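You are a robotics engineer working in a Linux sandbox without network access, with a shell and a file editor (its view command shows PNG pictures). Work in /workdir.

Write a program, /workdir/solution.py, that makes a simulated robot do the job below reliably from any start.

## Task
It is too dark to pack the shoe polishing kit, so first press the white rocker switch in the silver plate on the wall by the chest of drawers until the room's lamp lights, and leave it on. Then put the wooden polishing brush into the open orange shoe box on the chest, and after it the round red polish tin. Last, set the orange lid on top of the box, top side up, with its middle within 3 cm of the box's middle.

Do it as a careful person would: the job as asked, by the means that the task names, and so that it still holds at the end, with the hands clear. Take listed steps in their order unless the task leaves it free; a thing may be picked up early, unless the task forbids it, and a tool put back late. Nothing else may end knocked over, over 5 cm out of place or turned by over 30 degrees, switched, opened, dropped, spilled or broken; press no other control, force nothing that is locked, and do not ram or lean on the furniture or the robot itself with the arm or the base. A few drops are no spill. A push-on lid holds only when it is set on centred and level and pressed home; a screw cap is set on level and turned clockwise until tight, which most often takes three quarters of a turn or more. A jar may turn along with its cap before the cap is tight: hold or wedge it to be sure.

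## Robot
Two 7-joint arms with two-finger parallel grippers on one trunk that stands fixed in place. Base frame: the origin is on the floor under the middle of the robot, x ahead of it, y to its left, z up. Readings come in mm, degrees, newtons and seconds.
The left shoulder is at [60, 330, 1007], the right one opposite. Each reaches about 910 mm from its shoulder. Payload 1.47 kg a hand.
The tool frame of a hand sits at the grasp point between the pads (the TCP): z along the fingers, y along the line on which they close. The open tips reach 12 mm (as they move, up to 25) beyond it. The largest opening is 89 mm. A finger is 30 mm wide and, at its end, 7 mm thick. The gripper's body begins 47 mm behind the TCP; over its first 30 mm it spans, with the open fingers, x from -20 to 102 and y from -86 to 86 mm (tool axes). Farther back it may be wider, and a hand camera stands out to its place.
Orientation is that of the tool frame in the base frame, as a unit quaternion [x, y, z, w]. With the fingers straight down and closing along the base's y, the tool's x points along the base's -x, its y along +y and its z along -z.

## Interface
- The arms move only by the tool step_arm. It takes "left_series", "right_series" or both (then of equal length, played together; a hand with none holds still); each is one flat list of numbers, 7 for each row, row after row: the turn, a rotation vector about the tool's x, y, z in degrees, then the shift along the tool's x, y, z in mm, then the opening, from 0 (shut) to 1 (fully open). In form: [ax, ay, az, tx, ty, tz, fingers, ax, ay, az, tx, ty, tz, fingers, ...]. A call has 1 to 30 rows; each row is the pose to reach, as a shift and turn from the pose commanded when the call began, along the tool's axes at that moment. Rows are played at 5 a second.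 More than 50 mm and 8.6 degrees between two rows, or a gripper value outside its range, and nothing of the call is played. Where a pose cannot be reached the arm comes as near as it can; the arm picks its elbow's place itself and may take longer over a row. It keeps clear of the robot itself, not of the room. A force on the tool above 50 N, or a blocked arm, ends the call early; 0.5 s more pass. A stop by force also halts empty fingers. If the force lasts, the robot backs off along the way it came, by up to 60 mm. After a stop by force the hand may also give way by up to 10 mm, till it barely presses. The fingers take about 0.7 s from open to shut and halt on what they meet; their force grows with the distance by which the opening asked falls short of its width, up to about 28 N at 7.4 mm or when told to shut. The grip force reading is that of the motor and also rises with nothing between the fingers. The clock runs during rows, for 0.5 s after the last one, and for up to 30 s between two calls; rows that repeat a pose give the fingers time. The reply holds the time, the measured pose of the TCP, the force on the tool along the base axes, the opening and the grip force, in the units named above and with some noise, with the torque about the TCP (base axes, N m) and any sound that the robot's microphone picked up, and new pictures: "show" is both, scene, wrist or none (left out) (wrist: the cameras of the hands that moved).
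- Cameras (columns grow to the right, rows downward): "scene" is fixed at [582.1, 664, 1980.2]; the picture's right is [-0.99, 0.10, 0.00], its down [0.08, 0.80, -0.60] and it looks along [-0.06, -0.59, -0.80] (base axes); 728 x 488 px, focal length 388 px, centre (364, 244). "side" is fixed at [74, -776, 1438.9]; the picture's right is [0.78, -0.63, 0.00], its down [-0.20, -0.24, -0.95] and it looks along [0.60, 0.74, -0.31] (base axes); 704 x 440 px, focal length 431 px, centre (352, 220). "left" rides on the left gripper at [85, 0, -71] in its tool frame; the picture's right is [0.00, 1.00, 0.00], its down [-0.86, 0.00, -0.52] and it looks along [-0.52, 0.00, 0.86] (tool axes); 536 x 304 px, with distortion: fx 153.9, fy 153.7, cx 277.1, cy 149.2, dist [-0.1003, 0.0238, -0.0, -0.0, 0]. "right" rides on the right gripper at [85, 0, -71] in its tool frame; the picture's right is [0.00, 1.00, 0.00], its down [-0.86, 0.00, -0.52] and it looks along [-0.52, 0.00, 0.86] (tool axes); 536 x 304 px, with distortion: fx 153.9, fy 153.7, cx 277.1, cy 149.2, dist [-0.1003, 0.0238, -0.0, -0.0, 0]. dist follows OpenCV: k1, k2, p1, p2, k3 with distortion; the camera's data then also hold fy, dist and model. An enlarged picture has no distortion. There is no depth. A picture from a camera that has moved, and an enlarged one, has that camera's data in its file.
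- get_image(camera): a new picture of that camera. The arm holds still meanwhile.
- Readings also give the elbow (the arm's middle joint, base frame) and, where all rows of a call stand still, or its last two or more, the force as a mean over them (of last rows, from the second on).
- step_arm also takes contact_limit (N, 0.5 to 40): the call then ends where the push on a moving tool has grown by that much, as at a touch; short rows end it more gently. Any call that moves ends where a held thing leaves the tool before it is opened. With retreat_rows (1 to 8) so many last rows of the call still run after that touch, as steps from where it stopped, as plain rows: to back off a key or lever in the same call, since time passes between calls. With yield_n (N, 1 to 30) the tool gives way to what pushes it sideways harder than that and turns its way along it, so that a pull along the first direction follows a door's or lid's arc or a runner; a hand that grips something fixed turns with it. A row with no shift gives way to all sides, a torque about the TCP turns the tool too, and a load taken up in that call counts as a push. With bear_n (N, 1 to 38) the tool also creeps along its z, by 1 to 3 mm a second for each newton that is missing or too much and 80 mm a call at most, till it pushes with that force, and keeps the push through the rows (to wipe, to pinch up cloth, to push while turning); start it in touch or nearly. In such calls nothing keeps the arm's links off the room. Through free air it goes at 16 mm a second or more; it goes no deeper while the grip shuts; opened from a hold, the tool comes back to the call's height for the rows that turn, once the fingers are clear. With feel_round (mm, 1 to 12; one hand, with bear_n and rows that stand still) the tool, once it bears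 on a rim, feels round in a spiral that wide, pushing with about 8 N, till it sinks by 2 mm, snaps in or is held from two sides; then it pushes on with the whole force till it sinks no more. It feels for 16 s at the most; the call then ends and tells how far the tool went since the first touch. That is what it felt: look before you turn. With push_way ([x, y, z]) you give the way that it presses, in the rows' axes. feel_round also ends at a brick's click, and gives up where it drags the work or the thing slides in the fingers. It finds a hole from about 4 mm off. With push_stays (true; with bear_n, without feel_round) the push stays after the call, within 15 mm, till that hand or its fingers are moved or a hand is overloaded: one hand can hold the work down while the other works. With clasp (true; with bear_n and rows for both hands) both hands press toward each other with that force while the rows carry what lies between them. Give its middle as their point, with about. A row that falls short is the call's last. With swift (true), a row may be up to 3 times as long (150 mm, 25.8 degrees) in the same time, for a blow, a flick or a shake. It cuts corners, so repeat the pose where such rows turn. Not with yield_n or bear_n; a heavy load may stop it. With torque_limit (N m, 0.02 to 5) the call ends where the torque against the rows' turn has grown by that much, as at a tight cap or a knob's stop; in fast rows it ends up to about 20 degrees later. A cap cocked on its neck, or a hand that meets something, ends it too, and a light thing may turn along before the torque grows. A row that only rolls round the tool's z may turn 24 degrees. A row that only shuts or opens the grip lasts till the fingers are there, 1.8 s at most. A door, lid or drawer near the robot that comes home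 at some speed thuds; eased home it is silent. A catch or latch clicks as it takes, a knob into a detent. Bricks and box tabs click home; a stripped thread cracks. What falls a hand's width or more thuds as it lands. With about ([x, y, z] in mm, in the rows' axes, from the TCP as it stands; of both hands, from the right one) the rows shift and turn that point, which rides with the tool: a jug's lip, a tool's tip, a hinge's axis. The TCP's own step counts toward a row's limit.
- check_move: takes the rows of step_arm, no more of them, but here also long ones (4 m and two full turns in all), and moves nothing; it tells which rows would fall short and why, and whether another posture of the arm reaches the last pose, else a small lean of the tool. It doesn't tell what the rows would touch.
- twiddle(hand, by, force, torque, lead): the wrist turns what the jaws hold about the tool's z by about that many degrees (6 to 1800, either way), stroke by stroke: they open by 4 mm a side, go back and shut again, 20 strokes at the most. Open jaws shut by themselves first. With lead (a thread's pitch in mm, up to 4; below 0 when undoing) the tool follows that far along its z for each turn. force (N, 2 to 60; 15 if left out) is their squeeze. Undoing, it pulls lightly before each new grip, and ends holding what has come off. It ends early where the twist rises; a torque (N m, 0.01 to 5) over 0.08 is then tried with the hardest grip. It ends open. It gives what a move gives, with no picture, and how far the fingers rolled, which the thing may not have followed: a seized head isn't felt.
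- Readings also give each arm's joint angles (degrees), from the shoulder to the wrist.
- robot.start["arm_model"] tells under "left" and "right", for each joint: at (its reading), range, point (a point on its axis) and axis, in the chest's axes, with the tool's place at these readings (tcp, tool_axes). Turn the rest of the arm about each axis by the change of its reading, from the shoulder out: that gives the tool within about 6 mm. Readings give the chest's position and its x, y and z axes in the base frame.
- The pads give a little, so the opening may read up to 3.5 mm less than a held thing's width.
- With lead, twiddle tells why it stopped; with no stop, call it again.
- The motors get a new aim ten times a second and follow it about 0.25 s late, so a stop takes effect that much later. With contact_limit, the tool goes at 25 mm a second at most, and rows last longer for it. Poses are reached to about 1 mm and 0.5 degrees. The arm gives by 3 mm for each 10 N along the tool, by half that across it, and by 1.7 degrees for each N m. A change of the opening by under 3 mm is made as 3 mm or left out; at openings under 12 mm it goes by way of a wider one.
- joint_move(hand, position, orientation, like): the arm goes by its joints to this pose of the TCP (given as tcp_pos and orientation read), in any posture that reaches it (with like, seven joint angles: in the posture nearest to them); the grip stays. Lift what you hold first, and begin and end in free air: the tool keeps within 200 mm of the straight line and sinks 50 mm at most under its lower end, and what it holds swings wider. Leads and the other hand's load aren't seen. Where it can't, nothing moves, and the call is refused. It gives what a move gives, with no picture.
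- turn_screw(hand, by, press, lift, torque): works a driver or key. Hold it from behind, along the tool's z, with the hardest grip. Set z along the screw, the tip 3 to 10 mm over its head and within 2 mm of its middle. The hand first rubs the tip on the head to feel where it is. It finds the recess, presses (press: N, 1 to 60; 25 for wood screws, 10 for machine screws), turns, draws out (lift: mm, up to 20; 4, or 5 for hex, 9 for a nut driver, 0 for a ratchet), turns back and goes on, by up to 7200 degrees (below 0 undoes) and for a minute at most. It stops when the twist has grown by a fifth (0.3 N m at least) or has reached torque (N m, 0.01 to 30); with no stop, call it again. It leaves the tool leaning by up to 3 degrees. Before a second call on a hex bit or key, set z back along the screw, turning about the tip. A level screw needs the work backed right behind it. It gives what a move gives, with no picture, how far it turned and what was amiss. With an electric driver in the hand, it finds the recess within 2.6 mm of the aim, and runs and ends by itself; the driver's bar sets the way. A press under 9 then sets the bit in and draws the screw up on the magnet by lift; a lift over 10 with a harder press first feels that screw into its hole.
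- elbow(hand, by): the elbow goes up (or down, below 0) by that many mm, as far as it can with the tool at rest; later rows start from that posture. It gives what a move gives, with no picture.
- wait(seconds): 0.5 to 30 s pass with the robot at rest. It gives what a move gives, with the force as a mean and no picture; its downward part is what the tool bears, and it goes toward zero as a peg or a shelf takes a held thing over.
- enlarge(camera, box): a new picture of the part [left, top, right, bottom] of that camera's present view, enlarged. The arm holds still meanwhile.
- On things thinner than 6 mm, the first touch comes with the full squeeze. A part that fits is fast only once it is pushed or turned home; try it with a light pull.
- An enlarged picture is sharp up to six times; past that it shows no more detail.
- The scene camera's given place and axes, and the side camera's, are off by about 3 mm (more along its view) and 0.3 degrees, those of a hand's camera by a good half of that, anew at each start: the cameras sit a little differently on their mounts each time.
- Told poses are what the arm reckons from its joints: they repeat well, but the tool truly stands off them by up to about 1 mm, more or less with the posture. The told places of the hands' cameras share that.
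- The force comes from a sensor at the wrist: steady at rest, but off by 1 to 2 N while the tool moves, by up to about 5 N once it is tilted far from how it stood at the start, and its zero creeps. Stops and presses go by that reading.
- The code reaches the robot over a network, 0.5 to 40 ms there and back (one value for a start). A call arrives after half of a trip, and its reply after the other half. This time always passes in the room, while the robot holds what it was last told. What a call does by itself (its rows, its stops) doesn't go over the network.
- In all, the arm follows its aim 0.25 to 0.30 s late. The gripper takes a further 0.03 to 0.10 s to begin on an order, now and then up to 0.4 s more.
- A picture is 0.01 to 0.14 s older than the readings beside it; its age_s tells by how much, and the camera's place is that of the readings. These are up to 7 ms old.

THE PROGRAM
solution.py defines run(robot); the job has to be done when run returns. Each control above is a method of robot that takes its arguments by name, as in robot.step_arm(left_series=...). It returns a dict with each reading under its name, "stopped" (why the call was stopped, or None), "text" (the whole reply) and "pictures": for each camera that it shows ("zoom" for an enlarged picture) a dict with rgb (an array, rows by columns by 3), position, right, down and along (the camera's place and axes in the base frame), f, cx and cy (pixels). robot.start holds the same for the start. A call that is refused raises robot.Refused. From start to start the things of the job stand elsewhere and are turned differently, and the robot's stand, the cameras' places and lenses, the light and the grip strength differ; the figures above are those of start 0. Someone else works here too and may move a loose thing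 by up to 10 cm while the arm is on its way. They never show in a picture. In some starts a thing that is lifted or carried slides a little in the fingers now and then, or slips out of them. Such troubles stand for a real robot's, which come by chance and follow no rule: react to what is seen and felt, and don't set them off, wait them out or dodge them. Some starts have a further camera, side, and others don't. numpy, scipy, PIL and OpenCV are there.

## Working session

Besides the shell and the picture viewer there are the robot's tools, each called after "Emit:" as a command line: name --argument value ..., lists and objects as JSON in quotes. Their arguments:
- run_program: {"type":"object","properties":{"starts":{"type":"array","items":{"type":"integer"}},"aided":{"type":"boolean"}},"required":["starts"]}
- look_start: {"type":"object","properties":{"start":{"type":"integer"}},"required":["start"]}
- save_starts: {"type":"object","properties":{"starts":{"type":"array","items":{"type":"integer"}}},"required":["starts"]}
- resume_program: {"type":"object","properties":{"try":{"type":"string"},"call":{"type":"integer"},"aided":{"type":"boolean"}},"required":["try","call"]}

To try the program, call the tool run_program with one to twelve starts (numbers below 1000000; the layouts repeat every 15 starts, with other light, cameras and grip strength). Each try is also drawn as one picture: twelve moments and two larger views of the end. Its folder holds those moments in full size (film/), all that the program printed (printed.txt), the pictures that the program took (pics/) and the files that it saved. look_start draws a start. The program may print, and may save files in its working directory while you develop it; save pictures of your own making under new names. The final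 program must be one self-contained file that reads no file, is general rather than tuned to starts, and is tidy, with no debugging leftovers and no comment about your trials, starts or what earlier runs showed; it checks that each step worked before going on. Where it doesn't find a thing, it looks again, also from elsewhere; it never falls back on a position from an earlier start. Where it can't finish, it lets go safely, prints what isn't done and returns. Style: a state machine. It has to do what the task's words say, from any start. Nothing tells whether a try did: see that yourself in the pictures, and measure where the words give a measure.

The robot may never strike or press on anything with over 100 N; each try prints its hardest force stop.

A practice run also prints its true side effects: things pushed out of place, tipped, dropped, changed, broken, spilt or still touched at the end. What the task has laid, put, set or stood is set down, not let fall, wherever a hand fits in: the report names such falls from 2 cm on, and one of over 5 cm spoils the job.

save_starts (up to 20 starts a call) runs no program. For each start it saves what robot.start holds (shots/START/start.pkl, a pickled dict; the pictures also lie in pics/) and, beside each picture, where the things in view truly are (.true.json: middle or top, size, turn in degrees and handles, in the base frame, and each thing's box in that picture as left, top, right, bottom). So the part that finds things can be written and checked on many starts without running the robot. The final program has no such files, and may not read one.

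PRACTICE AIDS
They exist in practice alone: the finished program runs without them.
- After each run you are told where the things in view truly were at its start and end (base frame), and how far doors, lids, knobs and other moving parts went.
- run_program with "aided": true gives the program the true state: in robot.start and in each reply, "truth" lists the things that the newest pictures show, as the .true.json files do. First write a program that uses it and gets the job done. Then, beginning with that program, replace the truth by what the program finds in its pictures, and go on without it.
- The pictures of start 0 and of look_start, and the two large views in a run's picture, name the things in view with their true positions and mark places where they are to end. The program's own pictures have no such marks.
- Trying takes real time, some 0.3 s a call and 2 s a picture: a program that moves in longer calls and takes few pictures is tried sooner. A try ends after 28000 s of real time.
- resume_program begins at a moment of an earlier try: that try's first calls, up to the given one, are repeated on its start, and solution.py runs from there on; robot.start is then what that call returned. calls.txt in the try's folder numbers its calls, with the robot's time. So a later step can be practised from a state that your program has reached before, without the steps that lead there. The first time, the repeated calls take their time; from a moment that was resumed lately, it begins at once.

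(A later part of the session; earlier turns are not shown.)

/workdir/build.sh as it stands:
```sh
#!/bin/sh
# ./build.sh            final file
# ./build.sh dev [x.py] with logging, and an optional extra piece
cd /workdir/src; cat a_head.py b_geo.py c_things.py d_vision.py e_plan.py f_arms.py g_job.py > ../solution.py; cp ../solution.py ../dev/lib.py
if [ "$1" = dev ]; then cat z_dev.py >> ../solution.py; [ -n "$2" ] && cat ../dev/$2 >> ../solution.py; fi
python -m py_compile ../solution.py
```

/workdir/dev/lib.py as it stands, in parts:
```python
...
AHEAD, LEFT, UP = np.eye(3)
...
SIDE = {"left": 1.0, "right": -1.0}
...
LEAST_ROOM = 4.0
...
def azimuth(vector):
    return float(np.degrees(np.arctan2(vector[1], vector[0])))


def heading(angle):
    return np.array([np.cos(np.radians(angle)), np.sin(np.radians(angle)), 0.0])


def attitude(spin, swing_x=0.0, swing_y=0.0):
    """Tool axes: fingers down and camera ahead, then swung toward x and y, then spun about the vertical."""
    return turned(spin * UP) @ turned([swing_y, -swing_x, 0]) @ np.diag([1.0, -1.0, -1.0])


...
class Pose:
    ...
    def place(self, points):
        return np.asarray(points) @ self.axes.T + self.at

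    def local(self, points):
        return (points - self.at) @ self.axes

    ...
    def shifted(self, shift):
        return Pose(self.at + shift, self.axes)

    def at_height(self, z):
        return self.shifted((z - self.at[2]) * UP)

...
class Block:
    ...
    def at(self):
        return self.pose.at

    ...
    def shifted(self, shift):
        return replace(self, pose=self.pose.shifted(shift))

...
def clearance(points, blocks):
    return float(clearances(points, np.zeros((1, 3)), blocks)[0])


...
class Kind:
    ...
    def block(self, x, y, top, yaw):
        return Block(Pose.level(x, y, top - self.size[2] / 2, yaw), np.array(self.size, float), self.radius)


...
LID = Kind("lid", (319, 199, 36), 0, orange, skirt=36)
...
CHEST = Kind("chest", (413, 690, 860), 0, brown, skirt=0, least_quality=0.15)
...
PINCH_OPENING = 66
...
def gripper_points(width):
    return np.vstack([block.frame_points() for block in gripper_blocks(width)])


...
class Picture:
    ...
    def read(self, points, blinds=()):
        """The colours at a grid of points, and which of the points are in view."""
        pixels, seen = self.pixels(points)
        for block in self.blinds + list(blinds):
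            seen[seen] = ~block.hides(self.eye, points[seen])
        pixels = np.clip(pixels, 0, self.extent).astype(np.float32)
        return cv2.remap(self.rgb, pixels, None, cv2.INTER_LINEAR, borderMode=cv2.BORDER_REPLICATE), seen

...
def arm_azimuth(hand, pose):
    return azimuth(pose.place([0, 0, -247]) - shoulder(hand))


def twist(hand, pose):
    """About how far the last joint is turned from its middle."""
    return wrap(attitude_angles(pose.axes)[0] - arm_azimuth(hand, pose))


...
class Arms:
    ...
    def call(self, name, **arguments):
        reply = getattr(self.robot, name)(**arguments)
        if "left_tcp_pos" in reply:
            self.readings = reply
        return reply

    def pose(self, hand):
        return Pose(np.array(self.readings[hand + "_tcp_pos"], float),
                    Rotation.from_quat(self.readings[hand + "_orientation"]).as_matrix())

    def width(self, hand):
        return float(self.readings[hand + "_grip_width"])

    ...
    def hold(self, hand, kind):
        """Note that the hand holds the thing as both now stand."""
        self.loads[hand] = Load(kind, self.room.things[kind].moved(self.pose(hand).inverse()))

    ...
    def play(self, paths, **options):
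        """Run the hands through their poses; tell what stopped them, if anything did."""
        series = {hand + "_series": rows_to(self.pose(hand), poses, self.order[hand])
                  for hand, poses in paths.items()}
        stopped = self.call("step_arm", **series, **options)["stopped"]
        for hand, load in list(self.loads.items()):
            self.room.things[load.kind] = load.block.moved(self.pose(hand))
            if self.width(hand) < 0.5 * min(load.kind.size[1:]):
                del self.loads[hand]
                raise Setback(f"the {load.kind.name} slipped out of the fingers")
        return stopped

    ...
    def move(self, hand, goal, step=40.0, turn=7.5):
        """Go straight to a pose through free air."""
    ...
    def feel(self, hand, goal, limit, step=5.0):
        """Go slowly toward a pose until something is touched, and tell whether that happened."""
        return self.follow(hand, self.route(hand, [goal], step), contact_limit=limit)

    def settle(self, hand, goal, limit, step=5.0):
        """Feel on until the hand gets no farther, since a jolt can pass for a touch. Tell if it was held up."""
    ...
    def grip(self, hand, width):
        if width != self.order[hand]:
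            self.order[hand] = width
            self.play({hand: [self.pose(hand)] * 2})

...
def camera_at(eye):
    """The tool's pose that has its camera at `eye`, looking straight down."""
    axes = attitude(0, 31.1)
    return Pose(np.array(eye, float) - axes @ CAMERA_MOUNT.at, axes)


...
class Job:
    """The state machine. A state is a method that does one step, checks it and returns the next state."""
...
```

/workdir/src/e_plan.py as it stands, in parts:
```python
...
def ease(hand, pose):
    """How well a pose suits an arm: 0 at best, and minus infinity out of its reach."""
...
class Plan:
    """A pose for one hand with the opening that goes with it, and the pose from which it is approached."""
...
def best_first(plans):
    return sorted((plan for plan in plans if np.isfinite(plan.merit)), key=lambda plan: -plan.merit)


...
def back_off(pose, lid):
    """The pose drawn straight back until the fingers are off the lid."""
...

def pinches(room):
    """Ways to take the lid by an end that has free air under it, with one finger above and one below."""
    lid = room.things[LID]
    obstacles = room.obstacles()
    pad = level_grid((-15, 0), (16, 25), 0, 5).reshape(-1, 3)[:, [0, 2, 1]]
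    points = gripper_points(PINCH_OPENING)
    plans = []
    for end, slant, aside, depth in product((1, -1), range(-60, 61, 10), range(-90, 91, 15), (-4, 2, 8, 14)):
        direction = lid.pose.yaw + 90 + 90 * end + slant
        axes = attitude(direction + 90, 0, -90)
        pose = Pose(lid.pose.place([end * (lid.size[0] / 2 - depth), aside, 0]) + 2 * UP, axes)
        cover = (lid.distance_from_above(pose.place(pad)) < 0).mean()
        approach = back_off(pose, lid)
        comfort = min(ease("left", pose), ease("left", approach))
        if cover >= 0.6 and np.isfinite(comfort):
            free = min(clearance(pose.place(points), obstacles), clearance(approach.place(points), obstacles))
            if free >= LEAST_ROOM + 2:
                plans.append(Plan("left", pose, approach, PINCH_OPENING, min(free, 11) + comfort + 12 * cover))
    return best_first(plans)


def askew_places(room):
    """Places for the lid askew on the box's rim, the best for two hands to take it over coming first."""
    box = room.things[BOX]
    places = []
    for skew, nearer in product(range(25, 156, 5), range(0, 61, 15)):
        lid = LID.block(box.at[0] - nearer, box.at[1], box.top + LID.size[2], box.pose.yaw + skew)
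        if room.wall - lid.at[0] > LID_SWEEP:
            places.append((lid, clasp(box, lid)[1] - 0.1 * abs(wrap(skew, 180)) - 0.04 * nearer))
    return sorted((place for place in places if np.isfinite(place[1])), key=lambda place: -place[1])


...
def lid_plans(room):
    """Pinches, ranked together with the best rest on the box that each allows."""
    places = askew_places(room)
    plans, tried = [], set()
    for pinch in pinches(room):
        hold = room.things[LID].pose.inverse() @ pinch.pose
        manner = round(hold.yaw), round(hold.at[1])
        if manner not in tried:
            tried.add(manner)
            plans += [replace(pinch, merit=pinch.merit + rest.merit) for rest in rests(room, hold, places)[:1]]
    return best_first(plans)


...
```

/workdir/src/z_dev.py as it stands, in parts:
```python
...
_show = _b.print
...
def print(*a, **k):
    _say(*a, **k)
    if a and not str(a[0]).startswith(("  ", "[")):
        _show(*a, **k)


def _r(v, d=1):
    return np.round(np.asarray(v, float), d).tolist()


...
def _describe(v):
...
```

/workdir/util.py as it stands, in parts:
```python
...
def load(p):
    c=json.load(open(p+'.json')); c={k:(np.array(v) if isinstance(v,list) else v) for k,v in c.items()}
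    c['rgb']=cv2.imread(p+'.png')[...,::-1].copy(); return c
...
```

```bash
cd /workdir && sed -n 220,330p runs/021_start1/log.txt | sed -E 's/F=\[[^]]*\]//; s/step_arm//' | cut -c1-250; cat dev/kin.py | head -50
```

```text
#121 t=150  {'contact_limit': 4} | l n=11 [453.3, 477.7, 880.5] [20.0, 0.0, -90.0] w=65.9  q=[79.0, -56.0, -125.0, 116.0, 33.0, 78.0, -44.0]  
#122 t=151   | l n=2 [452.7, 479.5, 879.7] [21.0, 0.0, -90.0] w=35.5  q=[78.0, -56.0, -126.0, 116.0, 33.0, 78.0, -44.0]  
#123 t=153   | l n=6 [453.2, 477.9, 1018.9] [21.0, 0.0, -90.0] w=35.5  q=[68.0, -41.0, -111.0, 118.0, 43.0, 87.0, -34.0]  
   median 92.0 truth: brush [407.0, -8.0, 882.0] -137.0; box [467.0, 16.0, 918.0] -167.0; tin [512.0, 56.0, 875.0] -101.0; lid [512.0, 318.0, 1018.0] 90.0; #124 get_image {'camera': 'right'}
  > search box -> (<[469.2, 15.8, 918.0] yaw 15.0>, 0.841) [0.1s]
#125 enlarge {'camera': 'right', 'box': [202, 16, 353, 203]}
  > refine box -> (<[468.0, 17.4, 918.2] yaw 13.3>, 0.956) [0.1s]
  > look_again right box -> True [0.2s]
  > pinch_lid -> lay_lid [0.6s]
  > choose -> <plan left [515.3, 179.3, 995.7] [-16.0, 0.0, -90.0] w=66 m=8.6> [0.0s]
#128 t=156   | l n=11 [515.3, 180.2, 1017.8] [-16.0, -0.0, -90.0] w=35.1  q=[114.0, -52.0, -110.0, 110.0, 39.0, 79.0, -28.0]  
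   median 118.0 truth: brush [407.0, -8.0, 882.0] -137.0; box [467.0, 16.0, 918.0] -167.0; tin [512.0, 56.0, 875.0] -101.0; lid [467.0, 17.0, 1019.0] 53.0; drawer [414.0, 100.0, 733.0] None; #129 get_image {'camera': 'right'}
  > search lid -> (<[469.5, 17.6, 1017.0] yaw 55.0>, 0.626) [0.1s]
#130 enlarge {'camera': 'right', 'box': [156, 0, 395, 213]}
  > refine lid -> (<[467.4, 17.8, 1017.3] yaw 53.4>, 0.947) [0.1s]
  > look_again right lid -> True [0.2s]
#131 t=159  {'contact_limit': 2.5} | l n=13 [514.9, 179.1, 992.4] [-16.0, -0.0, -90.0] w=35.1  q=[116.0, -54.0, -112.0, 110.0, 37.0, 78.0, -29.0] stopped in row 12 (left hand): the force on the tool changed by as much as  
#132 t=160  {'contact_limit': 2.5} | l n=4 [514.8, 179.1, 992.4] [-16.0, -0.0, -90.0] w=35.1  q=[116.0, -55.0, -112.0, 110.0, 37.0, 78.0, -29.0] stopped in row 2 (left hand): the force on the tool changed by as much as w 
#133 t=161   | l n=2 [515.2, 179.7, 992.4] [-16.0, 0.0, -89.0] w=66.3  q=[115.0, -54.0, -112.0, 110.0, 37.0, 78.0, -30.0]  
#134 t=163   | l n=3 [528.4, 227.7, 992.7] [-16.0, 0.0, -89.0] w=66.3  q=[114.0, -57.0, -114.0, 104.0, 33.0, 84.0, -27.0]  
  > lay_lid -> find_lid [0.3s]
#136 t=166   | l n=14 [343.9, 306.6, 1195.8] [0.0, 31.0, -0.0] w=66.3  q=[12.0, -58.0, -2.0, 134.0, -8.0, 74.0, 11.0]  
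#137 t=167   | l n=2 [344.0, 306.5, 1195.8] [-0.0, 31.0, -0.0] w=88.7  q=[12.0, -58.0, -2.0, 133.0, -7.0, 74.0, 11.0]  
   median 89.0 truth: brush [407.0, -8.0, 882.0] -137.0; box [467.0, 16.0, 918.0] -167.0; tin [512.0, 56.0, 875.0] -101.0; lid [465.0, 16.0, 994.0] 53.0; #138 get_image {'camera': 'right'}
  > search lid -> (<[587.8, 102.7, 878.0] yaw -40.0>, 0.441) [0.2s]
  > search lid -> (<[468.4, 0.3, 963.0] yaw 55.0>, 0.518) [0.2s]
  > search lid -> (<[468.4, 17.4, 978.5] yaw 55.0>, 0.734) [0.2s]
  > search lid -> (<[468.4, 17.4, 994.0] yaw 55.0>, 0.845) [0.2s]
#139 enlarge {'camera': 'right', 'box': [164, 3, 387, 209]}
  > refine lid -> (<[465.8, 17.6, 991.7] yaw 52.9>, 0.941) [0.1s]
  > find lid -> <[465.8, 17.6, 994.0] yaw 52.9> [0.9s]
   median 59.0 truth: brush [407.0, -8.0, 882.0] -137.0; box [467.0, 16.0, 918.0] -167.0; tin [512.0, 56.0, 875.0] -101.0; lid [465.0, 16.0, 994.0] 53.0; #140 get_image {'camera': 'left'}
  > search lid -> (<[466.6, 12.7, 994.0] yaw 55.0>, 0.618) [0.1s]
#141 enlarge {'camera': 'left', 'box': [310, 7, 528, 205]}
  > refine lid -> (<[465.3, 12.5, 998.5] yaw 53.2>, 0.816) [0.1s]
  > look_again left lid -> True [0.2s]
#143 t=170   | r n=8 [194.1, -243.9, 1084.8] [-0.0, 31.0, 0.0] w=88.7  q=[73.0, -84.0, 5.0, 154.0, -25.0, 100.0, 67.0]  
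   median 93.0 truth: brush [407.0, -8.0, 882.0] -137.0; box [467.0, 16.0, 918.0] -167.0; tin [512.0, 56.0, 875.0] -101.0; lid [465.0, 16.0, 994.0] 53.0; #144 get_image {'camera': 'right'}
#145 enlarge {'camera': 'right', 'box': [0, 0, 246, 150]}
  > refine box -> (<[467.9, 21.7, 918.0] yaw 13.1>, 0.786) [0.1s]
  > measure_covered_box -> (<[467.9, 21.7, 918.0] yaw 13.1>, 0.786) [0.1s]
  > find_lid -> clasp_lid [1.2s]
#147 t=174   | r n=10 [578.8, -70.1, 1085.2] [-37.0, 0.0, 0.0] w=88.7  q=[54.0, 27.0, -40.0, 67.0, 17.0, 91.0, 54.0]  
#148 t=175   | r n=2 [579.9, -71.9, 1019.2] [-37.0, 0.0, -0.0] w=88.7  q=[58.0, 26.0, -42.0, 81.0, 18.0, 80.0, 52.0]  
#150 t=178   | l n=9 [351.0, 101.5, 1019.1] [-37.0, -0.0, 0.0] w=88.7  q=[30.0, -21.0, 7.0, 129.0, 3.0, 72.0, -2.0]  
#151 t=180  {'contact_limit': 3} | r n=6 [568.4, -61.1, 993.0] [-37.0, 0.0, -0.0] w=88.7  q=[61.0, 25.0, -42.0, 86.0, 17.0, 75.0, 54.0]  
#152 t=182  {'contact_limit': 3} | l n=6 [363.5, 92.0, 993.8] [-37.0, 0.0, 0.0] w=88.7  q=[29.0, -17.0, 8.0, 130.0, 2.0, 67.0, -1.0]  
#153 t=183   | r n=4 [559.7, -55.1, 994.3] [-37.0, 0.0, -0.0] w=88.7  q=[62.0, 24.0, -42.0, 88.0, 16.0, 75.0, 55.0] | l n=4 [372.0, 85.6, 993.9] [-37.0, 0.0, -0.0] w=88.7 F=[-0.2, 0.0, 0.2] q=[29.0, -15.0, 8.0, 128.0, 2.0, 67.0, -1.0]  
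  > clasp_lid -> seat_lid [0.1s]
#154 t=185  {'bear_n': 6} | r n=5 [557.7, -55.3, 994.8] [-37.0, 0.0, -0.0] w=88.7  q=[63.0, 23.0, -42.0, 88.0, 16.0, 74.0, 56.0] | l n=5 [375.1, 82.2, 994.0] [-37.0, 0.0, -0.0] w=88.7 F=[-7.1, 4.2, 2.9] q=[29.0, -14.0, 8.0, 127.0, 2.0, 67.0, -1.0]  
#155 t=190  {'bear_n': 6} | r n=22 [493.4, -96.2, 1004.0] [-77.0, 0.0, -0.0] w=88.7  q=[74.0, 5.0, -47.0, 107.0, 4.0, 70.0, 102.0] | l n=22 [439.3, 126.7, 1002.6] [-76.0, 0.0, -0.0] w=88.7 F=[-2.0, 5.2, 0.1] q=[29.0, -9.0, -1.0, 120.0, 0.0, 68.0, -48
#156 t=195  {'bear_n': 6} | r n=26 [488.2, -104.7, 980.9] [-77.0, -0.0, -0.0] w=88.7  q=[73.0, 4.0, -47.0, 112.0, 3.0, 66.0, 102.0] | l n=26 [435.9, 118.4, 980.0] [-77.0, 0.0, -1.0] w=88.7 F=[-1.2, 5.6, -0.4] q=[29.0, -8.0, 0.0, 123.0, 0.0, 65.0, -48
#157 t=198  {'bear_n': 6, 'contact_limit': 4} | r n=13 [488.3, -104.9, 964.1] [-77.0, -0.0, -0.0] w=88.7  q=[73.0, 4.0, -46.0, 114.0, 4.0, 64.0, 102.0] | l n=13 [435.5, 118.4, 962.6] [-76.0, 0.0, -0.0] w=88.7 F=[-0.4, 0.3, 0.2] q=[29.0, -7.0, 0.0, 12
#158 t=199   | r n=4 [495.8, -137.8, 1008.9] [-77.0, -0.0, -0.0] w=88.7  q=[71.0, 0.0, -47.0, 110.0, 0.0, 70.0, 100.0] | l n=4 [428.0, 152.1, 1007.5] [-77.0, 0.0, -0.0] w=88.7 F=[0.0, -0.1, -0.4] q=[27.0, -13.0, -2.0, 124.0, 0.0, 69.0, -51.0]  snap
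  > seat_lid -> find_lid [0.0s]
#160 t=203   | l n=14 [343.2, 304.1, 1196.7] [0.0, 31.0, -0.0] w=88.7  q=[1.0, -58.0, 3.0, 133.0, 1.0, 74.0, 3.0]  
#162 t=206   | r n=14 [342.9, 16.7, 1194.6] [0.0, 31.0, -0.0] w=88.7  q=[90.0, -18.0, -20.0, 104.0, -36.0, 83.0, 72.0]  
   median 91.0 truth: brush [402.0, -16.0, 882.0] -137.0; box [463.0, 7.0, 918.0] -167.0; tin [508.0, 46.0, 875.0] -101.0; lid [462.0, 7.0, 963.0] 13.0; #163 get_image {'camera': 'right'}
  > search lid -> (<[530.9, -11.0, 878.0] yaw 15.0>, 0.298) [0.2s]
  > search lid -> (<[462.7, 6.0, 963.0] yaw 15.0>, 0.882) [0.2s]
  > search lid -> (<[462.7, 11.7, 978.5] yaw 15.0>, 0.747) [0.2s]
  > search lid -> (<[474.1, 6.0, 994.0] yaw 15.0>, 0.612) [0.1s]
#164 enlarge {'camera': 'right', 'box': [204, 16, 361, 210]}
  > refine lid -> (<[462.9, 8.1, 961.5] yaw 13.1>, 0.970) [0.1s]
  > find lid -> <[462.9, 8.1, 963.0] yaw 13.1> [0.8s]
  > find_lid -> next_goal [0.8s]
  > next_goal -> None [0.0s]
The kit is packed.
class Kin:
    def __init__(s,start,h):
        m=start['arm_model'][h]; o=np.array(start['chest position'],float); A=np.array(start['chest axes'],float).T
        s.at=np.array(m['at']); s.lo,s.hi=np.array(m['range'],float).T
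        s.pt=np.array(m['point'])@A.T+o; s.ax=np.array([unit(a) for a in m['axis']])@A.T
        s.tcp=A@m['tcp']+o; s.R=Rot.from_matrix(A@np.array(m['tool_axes']).T).as_matrix()
    def fk(s,q):
        Rs=Rot.from_rotvec(s.ax*np.radians(q-s.at)[:,None]).as_matrix()
        R=np.eye(3); t=np.zeros(3); P=np.empty((7,3)); A=np.empty((7,3))
        for i in range(7):
            P[i]=R@s.pt[i]+t; A[i]=R@s.ax[i]
            t=t+R@(s.pt[i]-Rs[i]@s.pt[i]); R=R@Rs[i]
        return R@s.tcp+t,R@s.R,P,A
    def ik(s,p,R,q,it=40,margin=3):
        q=np.array(q,float)
        for _ in range(it):
            p1,R1,P,A=s.fk(q)
            e=np.r_[(p-p1)/300,Rot.from_matrix(R@R1.T).as_rotvec()]
            n=np.linalg.norm(e)
            if n<1e-3: break
            J=np.vstack([np.cross(A,p1-P).T/300,A.T])
            dq=J.T@np.linalg.solve(J@J.T+2e-3*np.eye(6),e*min(1,.4/n))
            q=np.clip(q+np.degrees(dq),s.lo+margin,s.hi-margin)
        return q,n*300
    def follow(s,q,poses):
        out=[]
        for p,R in poses:
            p0,R0,_,_=s.fk(q); rv=Rot.from_matrix(R0.T@R).as_rotvec()
            n=int(max(np.linalg.norm(p-p0)/40,np.degrees(np.linalg.norm(rv))/8))+1; worst=0
            for i in range(1,n+1):
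                q,e=s.ik(p0+(p-p0)*i/n,R0@Rot.from_rotvec(rv*i/n).as_matrix(),q); worst=max(worst,e)
            out.append((q.copy(),worst))
        return out
```

```bash
cd /workdir && sed -n '100,104p;163,167p' runs/021_start9/calls.txt | cut -c1-200; cat > dev/x_joint.py <<'E'


def run(robot):
    job = Job(robot)
    arms = job.arms
    def reset(hand, pose):
        like = [-SIDE[hand] * arm_azimuth(hand, pose), -25, 0, 110, 0, 75, SIDE[hand] * twist(hand, pose)]
        _show("before", arms.readings[hand + "_joint angles"], _r(like))
        try:
            r = arms.call("joint_move", hand=hand, position=pose.at.tolist(), orientation=Rotation.from_matrix(pose.axes).as_quat().tolist(), like=like)
            _show(r["text"][:300], r["time_s"], arms.readings[hand + "_joint angles"], arms.pose(hand).at, arms.readings[hand + "_elbow"])
        except robot.Refused as e:
            _show("refused", e)
    _show(arms.readings["time_s"], "arm_model" in robot.start)
    reset("right", camera_at([480, 80, 1300]))
    reset("right", camera_at([480, 80, 1300]))
    reset("right", camera_at([480, -90, 1300]))
    reset("left", camera_at([480, 370, 1300]))
E
./build.sh dev x_joint.py
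```

```text
100 131.7 s check_move
101 133.8 s step_arm
102 134.7 s step_arm
103 134.7 s get_image
104 135.1 s enlarge
163 197.3 s check_move
164 197.3 s check_move
165 198.2 s step_arm
166 198.3 s check_move
167 198.3 s check_move
```

Emit:
resume_program --try "021_start9" --call 165 --aided true

```text
start 9: the program ran to its end; ended at 205 s after 4 calls; force stops 0; side effects: none; picture: runs/023_start9/film.png
truly, at the start (base frame, mm): light switch rocker middle [786.0, -280.0, 1243.0], turned to -7.0 degrees (shut -7.0, open 7.0); black polishing brush middle [593.0, -120.0, 878.0], turned -167.0 degrees; shoe box middle [610.0, 80.0, 918.0], turned -180.0 degrees; sealed shoe polish tin middle [739.0, -86.0, 871.0], turned 10.0 degrees; box lid middle [610.0, 370.0, 878.0], turned 90.0 degrees
truly, at the end (base frame, mm): light switch rocker middle [786.0, -280.0, 1243.0], turned to 7.0 degrees (shut -7.0, open 7.0); black polishing brush middle [546.0, 83.0, 882.0], turned -140.0 degrees; shoe box middle [610.0, 80.0, 918.0], turned -180.0 degrees; sealed shoe polish tin middle [716.0, 102.0, 875.0], turned -1.0 degrees; box lid middle [617.0, 91.0, 992.0], turned -1.0 degrees
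truly, parts that move: light switch rocker turns from -7 (shut) to 7 (open) degrees: -7 at the start, -7 to 7 on the way, 7 at the end; top chest drawer slides from 0 (shut) to 313 (open) mm: 0 at the start, 0 to 0 on the way, 0 at the end; second chest drawer slides from 0 (shut) to 313 (open) mm: 0 at the start, 0 to 0 on the way, 0 at the end
198.2 True
before [173.1, -51.2, -104.1, 54.6, -51.0, 103.9, 137.9] [58.0, -25.0, 0.0, 110.0, 0.0, 75.0, 58.0]
time_s: 201.4
left_tcp_pos: [443.7, 369.3, 1195.0]
left_orientation: [0.964, 0.0, 0.265, 0.0]
left_force: [1.0, 0.7, -0.3]
left_ft_torque: [-0.07, 0.1, -0.05]
left_grip_width: 88.8
left_finger_force: 0.0
left_joint angles: [-2.5, -38.7, -3.5, 124.8, 0.9, 63.2, -6.1]
left_elbow: [-81.9, 326.9, 1267.9 201.4 [61.5, 3.7, -4.9, 84.1, -25.9, 75.5, 59.5] [ 444.    80.  1194.7] [98.1, -270.2, 1296.1]
before [61.5, 3.7, -4.9, 84.1, -25.9, 75.5, 59.5] [58.0, -25.0, 0.0, 110.0, 0.0, 75.0, 58.0]
time_s: 202.2
left_tcp_pos: [443.7, 369.3, 1195.0]
left_orientation: [0.964, 0.0, 0.265, 0.0]
left_force: [0.8, 0.5, -0.4]
left_ft_torque: [-0.05, 0.07, -0.03]
left_grip_width: 88.8
left_finger_force: 0.1
left_joint angles: [-2.5, -38.7, -3.5, 124.8, 0.9, 63.2, -6.1]
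left_elbow: [-81.9, 326.9, 1267. 202.2 [61.5, 3.7, -4.9, 84.1, -25.9, 75.5, 59.5] [ 443.8   80.1 1195. ] [98.1, -270.2, 1296.1]
before [61.5, 3.7, -4.9, 84.1, -25.9, 75.5, 59.5] [43.1, -25.0, 0.0, 110.0, 0.0, 75.0, 43.1]
time_s: 203.6
left_tcp_pos: [443.9, 369.0, 1195.1]
left_orientation: [0.964, 0.0, 0.265, 0.0]
left_force: [0.6, 0.8, -0.3]
left_ft_torque: [-0.08, 0.05, -0.06]
left_grip_width: 88.8
left_finger_force: 0.0
left_joint angles: [-2.5, -38.7, -3.5, 124.8, 0.9, 63.2, -6.0]
left_elbow: [-81.9, 326.9, 1267. 203.6 [26.6, -22.6, 11.1, 111.7, -15.5, 66.0, 41.1] [ 444.   -90.1 1195.8] [-3.0, -349.8, 1297.0]
before [-2.5, -38.7, -3.5, 124.8, 0.9, 63.2, -6.0] [-8.9, -25.0, 0.0, 110.0, 0.0, 75.0, -8.9]
time_s: 204.6
left_tcp_pos: [444.1, 370.1, 1195.2]
left_orientation: [0.964, 0.0, 0.265, 0.0]
left_force: [0.9, 0.2, -0.2]
left_ft_torque: [-0.03, 0.1, -0.02]
left_grip_width: 88.8
left_finger_force: 0.0
left_joint angles: [-19.8, -38.9, 7.2, 124.5, 12.4, 64.3, -15.5]
left_elbow: [-72.9, 274.9, 1267 204.6 [-19.8, -38.9, 7.2, 124.5, 12.4, 64.3, -15.5] [ 444.1  370.1 1195.2] [-72.9, 274.9, 1267.9]
```

```bash
cd /workdir && cat runs/022_start0/printed.txt | head -20; head -20 runs/022_start0/log.txt | cut -c1-220; grep -nE "> (reach_lid|pinch_lid|lay_lid|choose)|\| l n" runs/021_start0/log.txt | sed -E 's/F=\[[^]]*\]//; s/step_arm//' | cut -c1-200 | head -40; head -3 runs/022_start0/calls.txt
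```

```text
60 2 60 35.6 27.8 (10, 35.6, 887.0, 1, [-0.03, -0.03, -0.16]) (60, 35.6, 939.0, 0, [-0.01, 0.01, -0.22]) (140, 34.8, 968.0, 19, [0.01, 0.01, -0.16])
60 2 60 35.6 27.6 (10, 35.6, 893.0, 1, [0.0, 0.02, -0.18]) (60, 35.6, 941.0, 1, [0.0, 0.03, -0.17]) (140, 35.6, 1022.0, 1, [0.01, 0.03, -0.17])
Traceback (most recent call last):
  File "solution.py", line 1476, in run
    arms.move("left", pose, 25)
    ~~~~~~~~~^^^^^^^^^^^^^^^^^^
  File "solution.py", line 841, in move
    raise Setback(f"the {hand} hand did not get to its place")
<run_path>.Setback: the left hand did not get to its place
#1 t=152 step_arm  | l n=1 [492.2, 516.8, 879.6] [60.0, 0.0, -90.0] w=66.0 F=[1.9, 0.4, 0.4] q=[-15.0, 32.0, -41.0, 137.0, 105.0, 106.0, -68.0]  
#2 t=156 step_arm {'contact_limit': 6} | l n=17 [562.1, 477.0, 880.1] [60.0, 0.0, -90.0] w=66.0 F=[1.2, 0.7, 0.2] q=[-7.0, 32.0, -36.0, 134.0, 116.0, 99.0, -66.0]  
#3 t=157 step_arm  | l n=2 [562.0, 477.1, 879.8] [60.0, -1.0, -90.0] w=35.6 F=[1.6, 0.6, 0.0] q=[-8.0, 32.0, -36.0, 134.0, 116.0, 99.0, -65.0]  
#4 t=158 step_arm  | l n=1 [562.2, 477.7, 890.1] [60.0, 1.0, -90.0] w=35.6 F=[1.5, 0.4, -0.8] q=[-7.0, 30.0, -36.0, 134.0, 115.0, 98.0, -65.0]  
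#5 t=159 step_arm  | l n=2 [562.1, 478.0, 940.1] [60.0, -0.0, -90.0] w=35.6 F=[1.6, 0.8, -0.7] q=[-5.0, 21.0, -38.0, 136.0, 112.0, 92.0, -60.0]  
#6 t=160 step_arm  | l n=4 [561.3, 477.4, 1020.3] [60.0, 0.0, -90.0] w=34.8 F=[1.7, 0.3, -0.4] q=[-2.0, 5.0, -40.0, 137.0, 106.0, 81.0, -51.0]  
#7 t=162 step_arm  | l n=6 [562.4, 477.4, 880.8] [61.0, -2.0, -90.0] w=35.6 F=[1.4, 1.0, 1.5] q=[-8.0, 32.0, -35.0, 134.0, 116.0, 100.0, -64.0]  
#8 t=163 step_arm  | l n=2 [562.4, 477.3, 879.7] [60.0, -0.0, -90.0] w=65.7 F=[1.6, 0.7, 0.1] q=[-8.0, 32.0, -36.0, 134.0, 116.0, 99.0, -65.0]  
#9 t=164 step_arm  | l n=3 [493.0, 517.3, 880.3] [60.0, -0.0, -90.0] w=65.7 F=[1.9, 0.7, 0.6] q=[-14.0, 33.0, -42.0, 137.0, 106.0, 107.0, -68.0]  
#10 t=165 step_arm  | l n=1 [494.0, 508.7, 880.2] [59.0, 0.0, -90.0] w=65.7 F=[1.6, 0.7, 0.2] q=[-13.0, 32.0, -42.0, 137.0, 106.0, 107.0, -69.0]  
#11 t=169 step_arm {'contact_limit': 6} | l n=17 [559.7, 472.1, 879.5] [59.0, 1.0, -90.0] w=65.7 F=[4.2, 2.7, -0.1] q=[-7.0, 32.0, -36.0, 135.0, 116.0, 99.0, -66.0] stopped in row 17 (left hand): the force on the tool ch
#12 t=170 step_arm  | l n=2 [557.1, 474.6, 879.2] [59.0, 0.0, -90.0] w=35.6 F=[0.6, 5.8, 0.4] q=[-8.0, 31.0, -36.0, 135.0, 115.0, 99.0, -66.0]  
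#13 t=171 step_arm  | l n=1 [564.8, 462.7, 890.7] [58.0, -0.0, -90.0] w=35.6 F=[1.5, 0.1, -0.4] q=[-6.0, 30.0, -35.0, 135.0, 115.0, 97.0, -65.0]  
#14 t=172 step_arm  | l n=1 [562.0, 468.1, 890.2] [59.0, -0.0, -91.0] w=35.6 F=[1.7, 0.5, -0.4] q=[-7.0, 30.0, -35.0, 135.0, 115.0, 98.0, -65.0]  
#15 t=173 step_arm  | l n=2 [562.8, 467.3, 939.4] [60.0, -1.0, -90.0] w=35.6 F=[1.6, 0.4, -0.3] q=[-4.0, 20.0, -38.0, 137.0, 112.0, 91.0, -60.0]  
#16 t=174 step_arm  | l n=4 [562.6, 467.5, 1019.9] [59.0, -0.0, -90.0] w=35.6 F=[1.6, 0.3, -0.3] q=[-2.0, 5.0, -39.0, 137.0, 106.0, 81.0, -51.0]  
#17 t=176 step_arm  | l n=6 [563.0, 468.5, 885.3] [58.0, 0.0, -90.0] w=35.6 F=[-2.5, -0.8, 9.9] q=[-7.0, 31.0, -35.0, 134.0, 115.0, 99.0, -65.0]  
#18 t=177 step_arm  | l n=1 [562.7, 468.4, 885.1] [59.0, 0.0, -91.0] w=35.6 F=[-5.0, -0.1, 18.8] q=[-7.0, 31.0, -35.0, 134.0, 116.0, 99.0, -66.0]  
1:#2 t=5   | l n=23 [330.3, 420.4, 1280.0] [-0.0, -0.0, 0.0] w=88.8  q=[-15.0, -21.0, -2.0, 84.0, -1.0, 118.0, -18.0]  
22:#20 t=55   | l n=4 [442.5, 340.5, 1196.0] [0.0, 31.0, 0.0] w=88.8  q=[-12.0, -40.0, 6.0, 125.0, 8.0, 64.0, -8.0]  
29:#26 t=59   | l n=1 [443.6, 320.5, 1195.0] [-0.0, 31.0, 0.0] w=88.8  q=[-12.0, -40.0, 8.0, 126.0, 8.0, 63.0, -6.0]  
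59:  > choose -> <plan right [430.6, -156.2, 891.2] [-34.0, 0.0, 0.0] w=72 m=34.5> [0.0s]
88:  > choose -> <plan right [560.1, 22.6, 893.4] [40.0, 0.0, -0.0] w=58 m=16.0> [0.0s]
134:  > choose -> <plan right [659.7, -157.4, 887.1] [15.0, 30.0, 0.0] w=88.8 m=27.2> [0.0s]
162:  > choose -> <plan right [692.5, 64.4, 891.4] [55.0, 30.0, -0.0] w=86 m=12.6> [0.0s]
204:  > find_lid -> reach_lid [1.2s]
205:  > choose -> <plan left [560.4, 477.7, 880.0] [60.0, -0.0, -90.0] w=66 m=25.4> [0.0s]
206:#113 t=142   | l n=2 [443.5, 320.6, 1195.3] [-0.0, 31.0, -0.0] w=66.0  q=[-12.0, -40.0, 8.0, 126.0, 8.0, 63.0, -6.0]  
207:#115 t=146   | l n=20 [490.5, 518.1, 969.7] [60.0, 0.0, -90.0] w=66.0  q=[-8.0, 13.0, -48.0, 141.0, 99.0, 95.0, -58.0]  
208:  > reach_lid -> pinch_lid [1.1s]
214:#118 t=151  {'contact_limit': 4} | l n=18 [491.3, 517.3, 881.1] [60.0, 0.0, -90.0] w=66.0  q=[-14.0, 32.0, -41.0, 137.0, 106.0, 106.0, -69.0]  
220:#121 t=155  {'contact_limit': 4} | l n=16 [559.6, 476.5, 879.3] [60.0, 0.0, -90.0] w=66.0  q=[-7.0, 32.0, -36.0, 135.0, 116.0, 99.0, -66.0]  
221:#122 t=156   | l n=2 [559.9, 476.7, 879.3] [60.0, 0.0, -90.0] w=35.6  q=[-8.0, 32.0, -36.0, 134.0, 116.0, 99.0, -66.0]  
222:#123 t=158   | l n=6 [559.9, 477.1, 1017.9] [60.0, -0.0, -90.0] w=33.5  q=[-2.0, 5.0, -40.0, 137.0, 106.0, 81.0, -52.0]  
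228:  > pinch_lid -> lay_lid [0.6s]
229:  > choose -> <plan left [666.5, 163.5, 995.3] [0.0, 0.0, -90.0] w=66 m=7.0> [0.0s]
230:#128 t=161   | l n=12 [667.4, 163.0, 1017.9] [1.0, -1.0, -90.0] w=33.1  q=[6.0, 42.0, -21.0, 86.0, 96.0, 106.0, -35.0]  
236:#131 t=162  {'contact_limit': 2.5} | l n=13 [667.2, 163.5, 1017.7] [1.0, -1.0, -90.0] w=33.1  q=[6.0, 42.0, -21.0, 86.0, 96.0, 106.0, -35.0] stopped in row 3 (left hand): the force on the tool cha
237:#132 t=164  {'contact_limit': 2.5} | l n=13 [668.0, 163.1, 1016.2] [1.0, -1.0, -90.0] w=33.1  q=[6.0, 42.0, -20.0, 86.0, 96.0, 106.0, -35.0] stopped in row 3 (left hand): the force on the tool cha
238:#133 t=165   | l n=2 [668.0, 163.5, 1015.7] [-0.0, 0.0, -90.0] w=66.0  q=[6.0, 42.0, -21.0, 86.0, 95.0, 106.0, -36.0]  
239:#134 t=166   | l n=5 [667.4, 243.4, 1016.1] [-0.0, 0.0, -90.0] w=66.0  q=[-2.0, 45.0, -21.0, 80.0, 92.0, 113.0, -35.0]  
240:  > lay_lid -> find_lid [0.3s]
241:#136 t=169   | l n=12 [442.0, 320.8, 1194.3] [0.0, 31.0, 0.0] w=66.0  q=[8.0, -40.0, -3.0, 126.0, -5.0, 63.0, 6.0]  
242:#137 t=170   | l n=2 [441.8, 320.0, 1194.3] [0.0, 31.0, 0.0] w=88.8  q=[8.0, -40.0, -3.0, 126.0, -5.0, 63.0, 6.0]  
1 0.1 s check_move
2 5.2 s step_arm
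3 5.2 s check_move
```

```bash
cd /workdir && python dev/tp.py 2>&1 | grep -E "lid" > /tmp/before.txt; python - <<'E'
import re
p='/workdir/src/e_plan.py'
s=open(p).read()
a=s.index('def pinches(room):'); b=s.index('def askew_places')
s=s[:a]+'''def pinches(room):
    """Ways to take the lid by a corner that has free air under it, with one finger above and one below.

    At a corner the lower finger bears on two sides of the lid's skirt, which keeps the lid from swinging down.
    """
    lid = room.things[LID]
    obstacles = room.obstacles()
    points = gripper_points(PINCH_OPENING)
    plans = []
    for corner, slant, depth in product(lid.corners, range(-45, 46, 15), (14, 10, 6)):
        inward = lid.pose.yaw + azimuth(np.sign(-lid.pose.local(corner)))
        axes = attitude(inward + slant + 90, 0, -90)
        pose = Pose(corner + depth * heading(inward) - 10 * axes[:, 2], axes).at_height(lid.at[2] + 2)
        approach = back_off(pose, lid)
        comfort = min(ease("left", pose), ease("left", approach))
        if np.isfinite(comfort):
            free = min(clearance(pose.place(points), obstacles), clearance(approach.place(points), obstacles))
            if free >= LEAST_ROOM + 2:
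                merit = min(free, 11) + comfort + 0.5 * depth - 0.03 * abs(slant)
                plans.append(Plan("left", pose, approach, PINCH_OPENING, merit))
    return best_first(plans)


'''+s[b:]
s=s.replace('''        manner = round(hold.yaw), round(hold.at[1])
''','''        manner = round(hold.yaw)
''')
open(p,'w').write(s)
E
./build.sh; cat /tmp/before.txt; echo; python dev/tp.py 2>&1 | grep -E "lid"
```

```text
lid gap 22 [-158.  -75.    2.] dir 50 -> skew 35 [-60.  -0.  76.] clasp -1.7 -55 merit 27.1 6.2 1.0s
lid gap 59 [-158.  -75.    2.] dir 50 -> skew 25 [ 0. -0. 76.] clasp -1.1 -52 merit 31.0 10.3 1.3s
lid gap 12 [-158.  -60.    2.] dir 50 -> skew 35 [-60.  -0.  76.] clasp -3.4 -55 merit 25.3 4.4 1.1s
lid gap 7 [-158.  -60.    2.] dir 50 -> skew 35 [-60.  -0.  76.] clasp -3.4 -56 merit 25.3 4.4 1.3s
lid gap 108 [-158.  -75.    2.] dir 50 -> skew 30 [ 0. -0. 76.] clasp -2.4 -60 merit 29.1 8.3 2.5s
lid gap 48 [-158.  -90.    2.] dir 50 -> skew 40 [ 0. -0. 76.] clasp -2.1 -53 merit 28.2 7.8 2.2s
lid gap 30 [-158.  -90.    2.] dir 50 -> skew 30 [-60.  -0.  76.] clasp -1.5 -60 merit 27.4 6.8 1.3s
lid gap 120 [-158.  -75.    2.] dir 50 -> skew 25 [ 0. -0. 76.] clasp -2.0 -65 merit 30.0 9.2 2.9s
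lid gap 122 [-158.  -75.    2.] dir 50 -> skew 30 [ 0. -0. 76.] clasp -2.5 -60 merit 29.0 8.2 2.7s
lid gap 34 [-158.  -90.    2.] dir 50 -> skew 30 [-60.  -0.  76.] clasp -2.6 -60 merit 26.2 5.7 1.3s
lid gap 8 [-158.  -90.    2.] dir 60 -> skew 30 [-45.   0.  76.] clasp -2.7 -60 merit 26.2 6.3 1.1s
lid gap 26 [-158.  -75.    2.] dir 50 -> skew 35 [-45.  -0.  76.] clasp -2.2 -55 merit 27.0 6.2 1.1s
lid gap 96 [-158.  -75.    2.] dir 50 -> skew 30 [-0. -0. 76.] clasp -2.1 -60 merit 29.4 8.6 2.9s
lid gap -0 [-158.  -60.    2.] dir 50 -> skew 40 [-30.  -0.  76.] clasp -2.5 -50 merit 26.9 6.1 1.0s
lid gap 57 [-158.  -45.    2.] dir 50 -> skew 50 [ 0. -0. 76.] clasp -3.2 -51 merit 26.5 5.7 1.5s

lid gap 22 [-155.  -98.    2.] dir 60 -> skew 25 [-60.   0.  76.] clasp -1.5 -65 merit 24.9 7.4 0.2s
lid gap 59 [-157.  -97.    2.] dir 45 -> skew 25 [ 0. -0. 76.] clasp -1.1 -52 merit 28.0 10.2 0.3s
lid gap 12 [-152.  -99.    2.] dir 75 -> skew 25 [-45.   0.  76.] clasp -3.2 -65 merit 23.3 6.5 0.2s
lid gap 7 [-152.  -99.    2.] dir 75 -> skew 25 [-45.   0.  76.] clasp -3.3 -66 merit 23.2 6.3 0.2s
lid gap 108 [-155.  -98.    2.] dir 60 -> skew 25 [ 0.  0. 76.] clasp -2.4 -65 merit 26.3 8.9 0.3s
lid gap 48 [-155.  -98.    2.] dir 60 -> skew 35 [-0.  0. 76.] clasp -2.1 -58 merit 25.8 8.3 0.3s
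lid gap 30 [-155.  -98.    2.] dir 60 -> skew 30 [-45.   0.  76.] clasp -1.5 -60 merit 25.0 7.5 0.2s
lid gap 120 [-155.  -98.    2.] dir 60 -> skew 25 [ 0.  0. 76.] clasp -2.0 -65 merit 26.6 9.4 0.2s
lid gap 122 [-155.  -98.    2.] dir 60 -> skew 25 [ 0.  0. 76.] clasp -2.5 -65 merit 26.2 8.8 0.3s
lid gap 34 [-152.  -99.    2.] dir 75 -> skew 25 [-45.   0.  76.] clasp -2.6 -65 merit 23.9 7.0 0.3s
lid gap 8 [-152.  -99.    2.] dir 75 -> skew 25 [-30.   0.  76.] clasp -2.7 -65 merit 24.4 7.5 0.2s
lid gap 26 [-155.  -98.    2.] dir 60 -> skew 30 [-30.   0.  76.] clasp -2.2 -60 merit 24.9 7.4 0.2s
lid gap 96 [-157.  -97.    2.] dir 45 -> skew 30 [-0.  0. 76.] clasp -2.1 -60 merit 26.4 8.6 0.3s
lid gap -0 [-155.  -98.    2.] dir 60 -> skew 30 [-30.   0.  76.] clasp -2.5 -60 merit 24.6 7.1 0.2s
lid gap 57 [-155.  -98.    2.] dir 60 -> skew 40 [ 0.  0. 76.] clasp -3.2 -61 merit 24.1 6.7 0.3s
```

```bash
cd /workdir && cat > dev/x_droop.py <<'E'


def run(robot):
    job = Job(robot)
    arms, room = job.arms, job.room
    arms.order["left"] = 66
    room.wall = 799
    room.things[CHEST] = CHEST.block(799 - 15 - 206.5, 95, 860, 0)
    def lid_truth():
        return [t for t in robot.get_image(camera="scene")["truth"] if "lid" in t["name"]][0]
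    for _ in range(2):
        truth = lid_truth()
        room.things[LID] = LID.block(*truth["centre"][:2], 896, truth["yaw"])
        plan = pinches(room)[0]
        pose = plan.pose
        arms.move("left", plan.approach)
        arms.feel("left", pose, 6)
        arms.grip("left", 0)
        _show(_describe(plan), arms.width("left"), arms.readings["left_finger_force"])
        for rise in (10, 40, 60, 80, 100, 120, 140, 160, 140, 60):
            arms.move("left", pose.shifted(rise * UP), 25)
            truth = lid_truth()
            _show(rise, arms.width("left"), truth["centre"], truth["yaw"], truth["tilt"], arms.readings["left_ft_torque"], arms.readings["left_finger_force"])
        arms.settle("left", pose.shifted(-4 * UP), 3)
        arms.grip("left", 66)
        arms.move("left", plan.approach)
E
./build.sh dev x_droop.py; grep -h -m1 '"light switch' -A3 shots/0/pics/*.true.json | head; python -c "
import json,glob
for f in glob.glob('/workdir/shots/0/pics/*scene*.true.json'):
    for t in json.load(open(f))['things']: print(t)"
```

```text
{"time_s": 0.0, "things": [{"name": "light switch rocker", "centre": [786.0, -330.0, 1243.0], "handles": [[782.0, -330.0, 1223.0]], "moves": "turns", "axis": [0.0, -1.0, 0.0], "pivot": [787.0, -330.0, 1243.0], "now": -7.0, "shut_open": [-7.0, 7.0]}, {"name": "black polishing brush", "centre": [427.0, -156.0, 878.0], "size": [150.0, 46.0, 37.0], "yaw": 146.0, "tilt": 0, "foot_top_z": [860.0, 897.0], "box": [193, 104, 220, 142]}, {"name": "shoe box", "centre": [622.0, 30.0, 918.0], "size": [311.0, 191.0, 116.0], "yaw": 180.0, "tilt": 0, "foot_top_z": [860.0, 976.0], "box": [224, 131, 282, 207]}, {"name": "sealed shoe polish tin", "centre": [664.0, -157.0, 871.0], "size": [74.0, 74.0, 22.0], "yaw": 142.0, "tilt": 0, "foot_top_z":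 [860.0, 882.0], "box": [211, 163, 227, 178]}, {"name": "box lid", "centre": [622.0, 320.0, 878.0], "size": [319.0, 199.0, 36.0], "yaw": 90.0, "tilt": 0, "foot_top_z": [860.0, 896.0], "box": [286, 143, 366, 184]}]}
--
{"time_s": 0.0, "things": [{"name": "light switch rocker", "centre": [786.0, -330.0, 1243.0], "handles": [[782.0, -330.0, 1223.0]], "moves": "turns", "axis": [0.0, -1.0, 0.0], "pivot": [787.0, -330.0, 1243.0], "now": -7.0, "shut_open": [-7.0, 7.0]}, {"name": "black polishing brush", "centre": [427.0, -156.0, 878.0], "size": [150.0, 46.0, 37.0], "yaw": 146.0, "tilt": 0, "foot_top_z": [860.0, 897.0], "box": [271, 116, 302, 151]}, {"name": "shoe box", "centre": [622.0, 30.0, 918.0], "size": [311.0, 191.0, 116.0], "yaw": 180.0, "tilt": 0, "foot_top_z": [860.0, 976.0], "box": [301, 138, 365, 211]}, {"name": "sealed shoe polish tin", "centre": [664.0, -157.0, 871.0], "size": [74.0, 74.0, 22.0], "yaw": 142.0, "tilt": 0, "foot_top_z": [860.0, 882.0], "box": [276, 171, 292, 184]}, {"name": "box lid", "centre": [622.0, 320.0, 878.0], "size": [319.0, 199.0, 36.0], "yaw": 90.0, "tilt": 0, "foot_top_z": [860.0, 896.0], "box": [355, 151, 426, 188]}]}
--
{"time_s": 0.0, "things": [{"name": "light switch rocker", "centre": [786.0, -330.0, 1243.0], "handles": [[782.0, -330.0, 1223.0]], "moves": "turns", "axis": [0.0, -1.0, 0.0], "pivot": [787.0, -330.0, 1243.0], "now": -7.0, "shut_open": [-7.0, 7.0], "box": [261, 121, 269, 145]}, {"name": "black polishing brush", "centre": [427.0, -156.0, 878.0], "size": [150.0, 46.0, 37.0], "yaw": 146.0, "tilt": 0, "foot_top_z": [860.0, 897.0], "box": [364, 227, 407, 255]}, {"name": "shoe box", "centre": [622.0, 30.0, 918.0], "size": [311.0, 191.0, 116.0], "yaw": 180.0, "tilt": 0, "foot_top_z": [860.0, 976.0], "box": [280, 246, 386, 325]},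 {"name": "sealed shoe polish tin", "centre": [664.0, -157.0, 871.0], "size": [74.0, 74.0, 22.0], "yaw": 142.0, "tilt": 0, "foot_top_z": [860.0, 882.0], "box": [308, 238, 329, 252]}, {"name": "box lid", "centre": [622.0, 320.0, 878.0], "size": [319.0, 199.0, 36.0], "yaw": 90.0, "tilt": 0, "foot_top_z": [860.0, 896.0], "box": [303, 323, 382, 449]}]}
--
{"time_s": 0.0, "things": [{"name": "light switch rocker", "centre": [786.0, -330.0, 1243.0], "handles": [[782.0, -330.0, 1223.0]], "moves": "turns", "axis": [0.0, -1.0, 0.0], "pivot": [787.0, -330.0, 1243.0], "now": -7.0, "shut_open": [-7.0, 7.0], "box": [485, 173, 511, 206]}, {"name": "black polishing brush", "centre": [427.0, -156.0, 878.0], "size": [150.0, 46.0, 37.0], "yaw": 146.0, "tilt": 0, "foot_top_z": [860.0, 897.0], "box": [253, 365, 332, 398]}, {"name": "shoe box", "centre": [622.0, 30.0, 918.0], "size": [311.0, 191.0, 116.0], "yaw": 180.0, "tilt": 0, "foot_top_z": [860.0, 976.0], "box": [245, 251, 392, 359]}, {"name": "sealed shoe polish tin", "centre": [664.0, -157.0, 871.0], "size": [74.0, 74.0, 22.0], "yaw": 142.0, "tilt": 0, "foot_top_z": [860.0, 882.0], "box": [367, 329, 400, 355]}, {"name": "box lid", "centre": [622.0, 320.0, 878.0], "size": [319.0, 199.0, 36.0], "yaw": 90.0, "tilt": 0, "foot_top_z": [860.0, 896.0], "box": [214, 246, 299, 296]}]}
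{'name': 'light switch rocker', 'centre': [786.0, -330.0, 1243.0], 'handles': [[782.0, -330.0, 1223.0]], 'moves': 'turns', 'axis': [0.0, -1.0, 0.0], 'pivot': [787.0, -330.0, 1243.0], 'now': -7.0, 'shut_open': [-7.0, 7.0], 'box': [261, 121, 269, 145]}
{'name': 'black polishing brush', 'centre': [427.0, -156.0, 878.0], 'size': [150.0, 46.0, 37.0], 'yaw': 146.0, 'tilt': 0, 'foot_top_z': [860.0, 897.0], 'box': [364, 227, 407, 255]}
{'name': 'shoe box', 'centre': [622.0, 30.0, 918.0], 'size': [311.0, 191.0, 116.0], 'yaw': 180.0, 'tilt': 0, 'foot_top_z': [860.0, 976.0], 'box': [280, 246, 386, 325]}
{'name': 'sealed shoe polish tin', 'centre': [664.0, -157.0, 871.0], 'size': [74.0, 74.0, 22.0], 'yaw': 142.0, 'tilt': 0, 'foot_top_z': [860.0, 882.0], 'box': [308, 238, 329, 252]}
{'name': 'box lid', 'centre': [622.0, 320.0, 878.0], 'size': [319.0, 199.0, 36.0], 'yaw': 90.0, 'tilt': 0, 'foot_top_z': [860.0, 896.0], 'box': [303, 323, 382, 449]}
```

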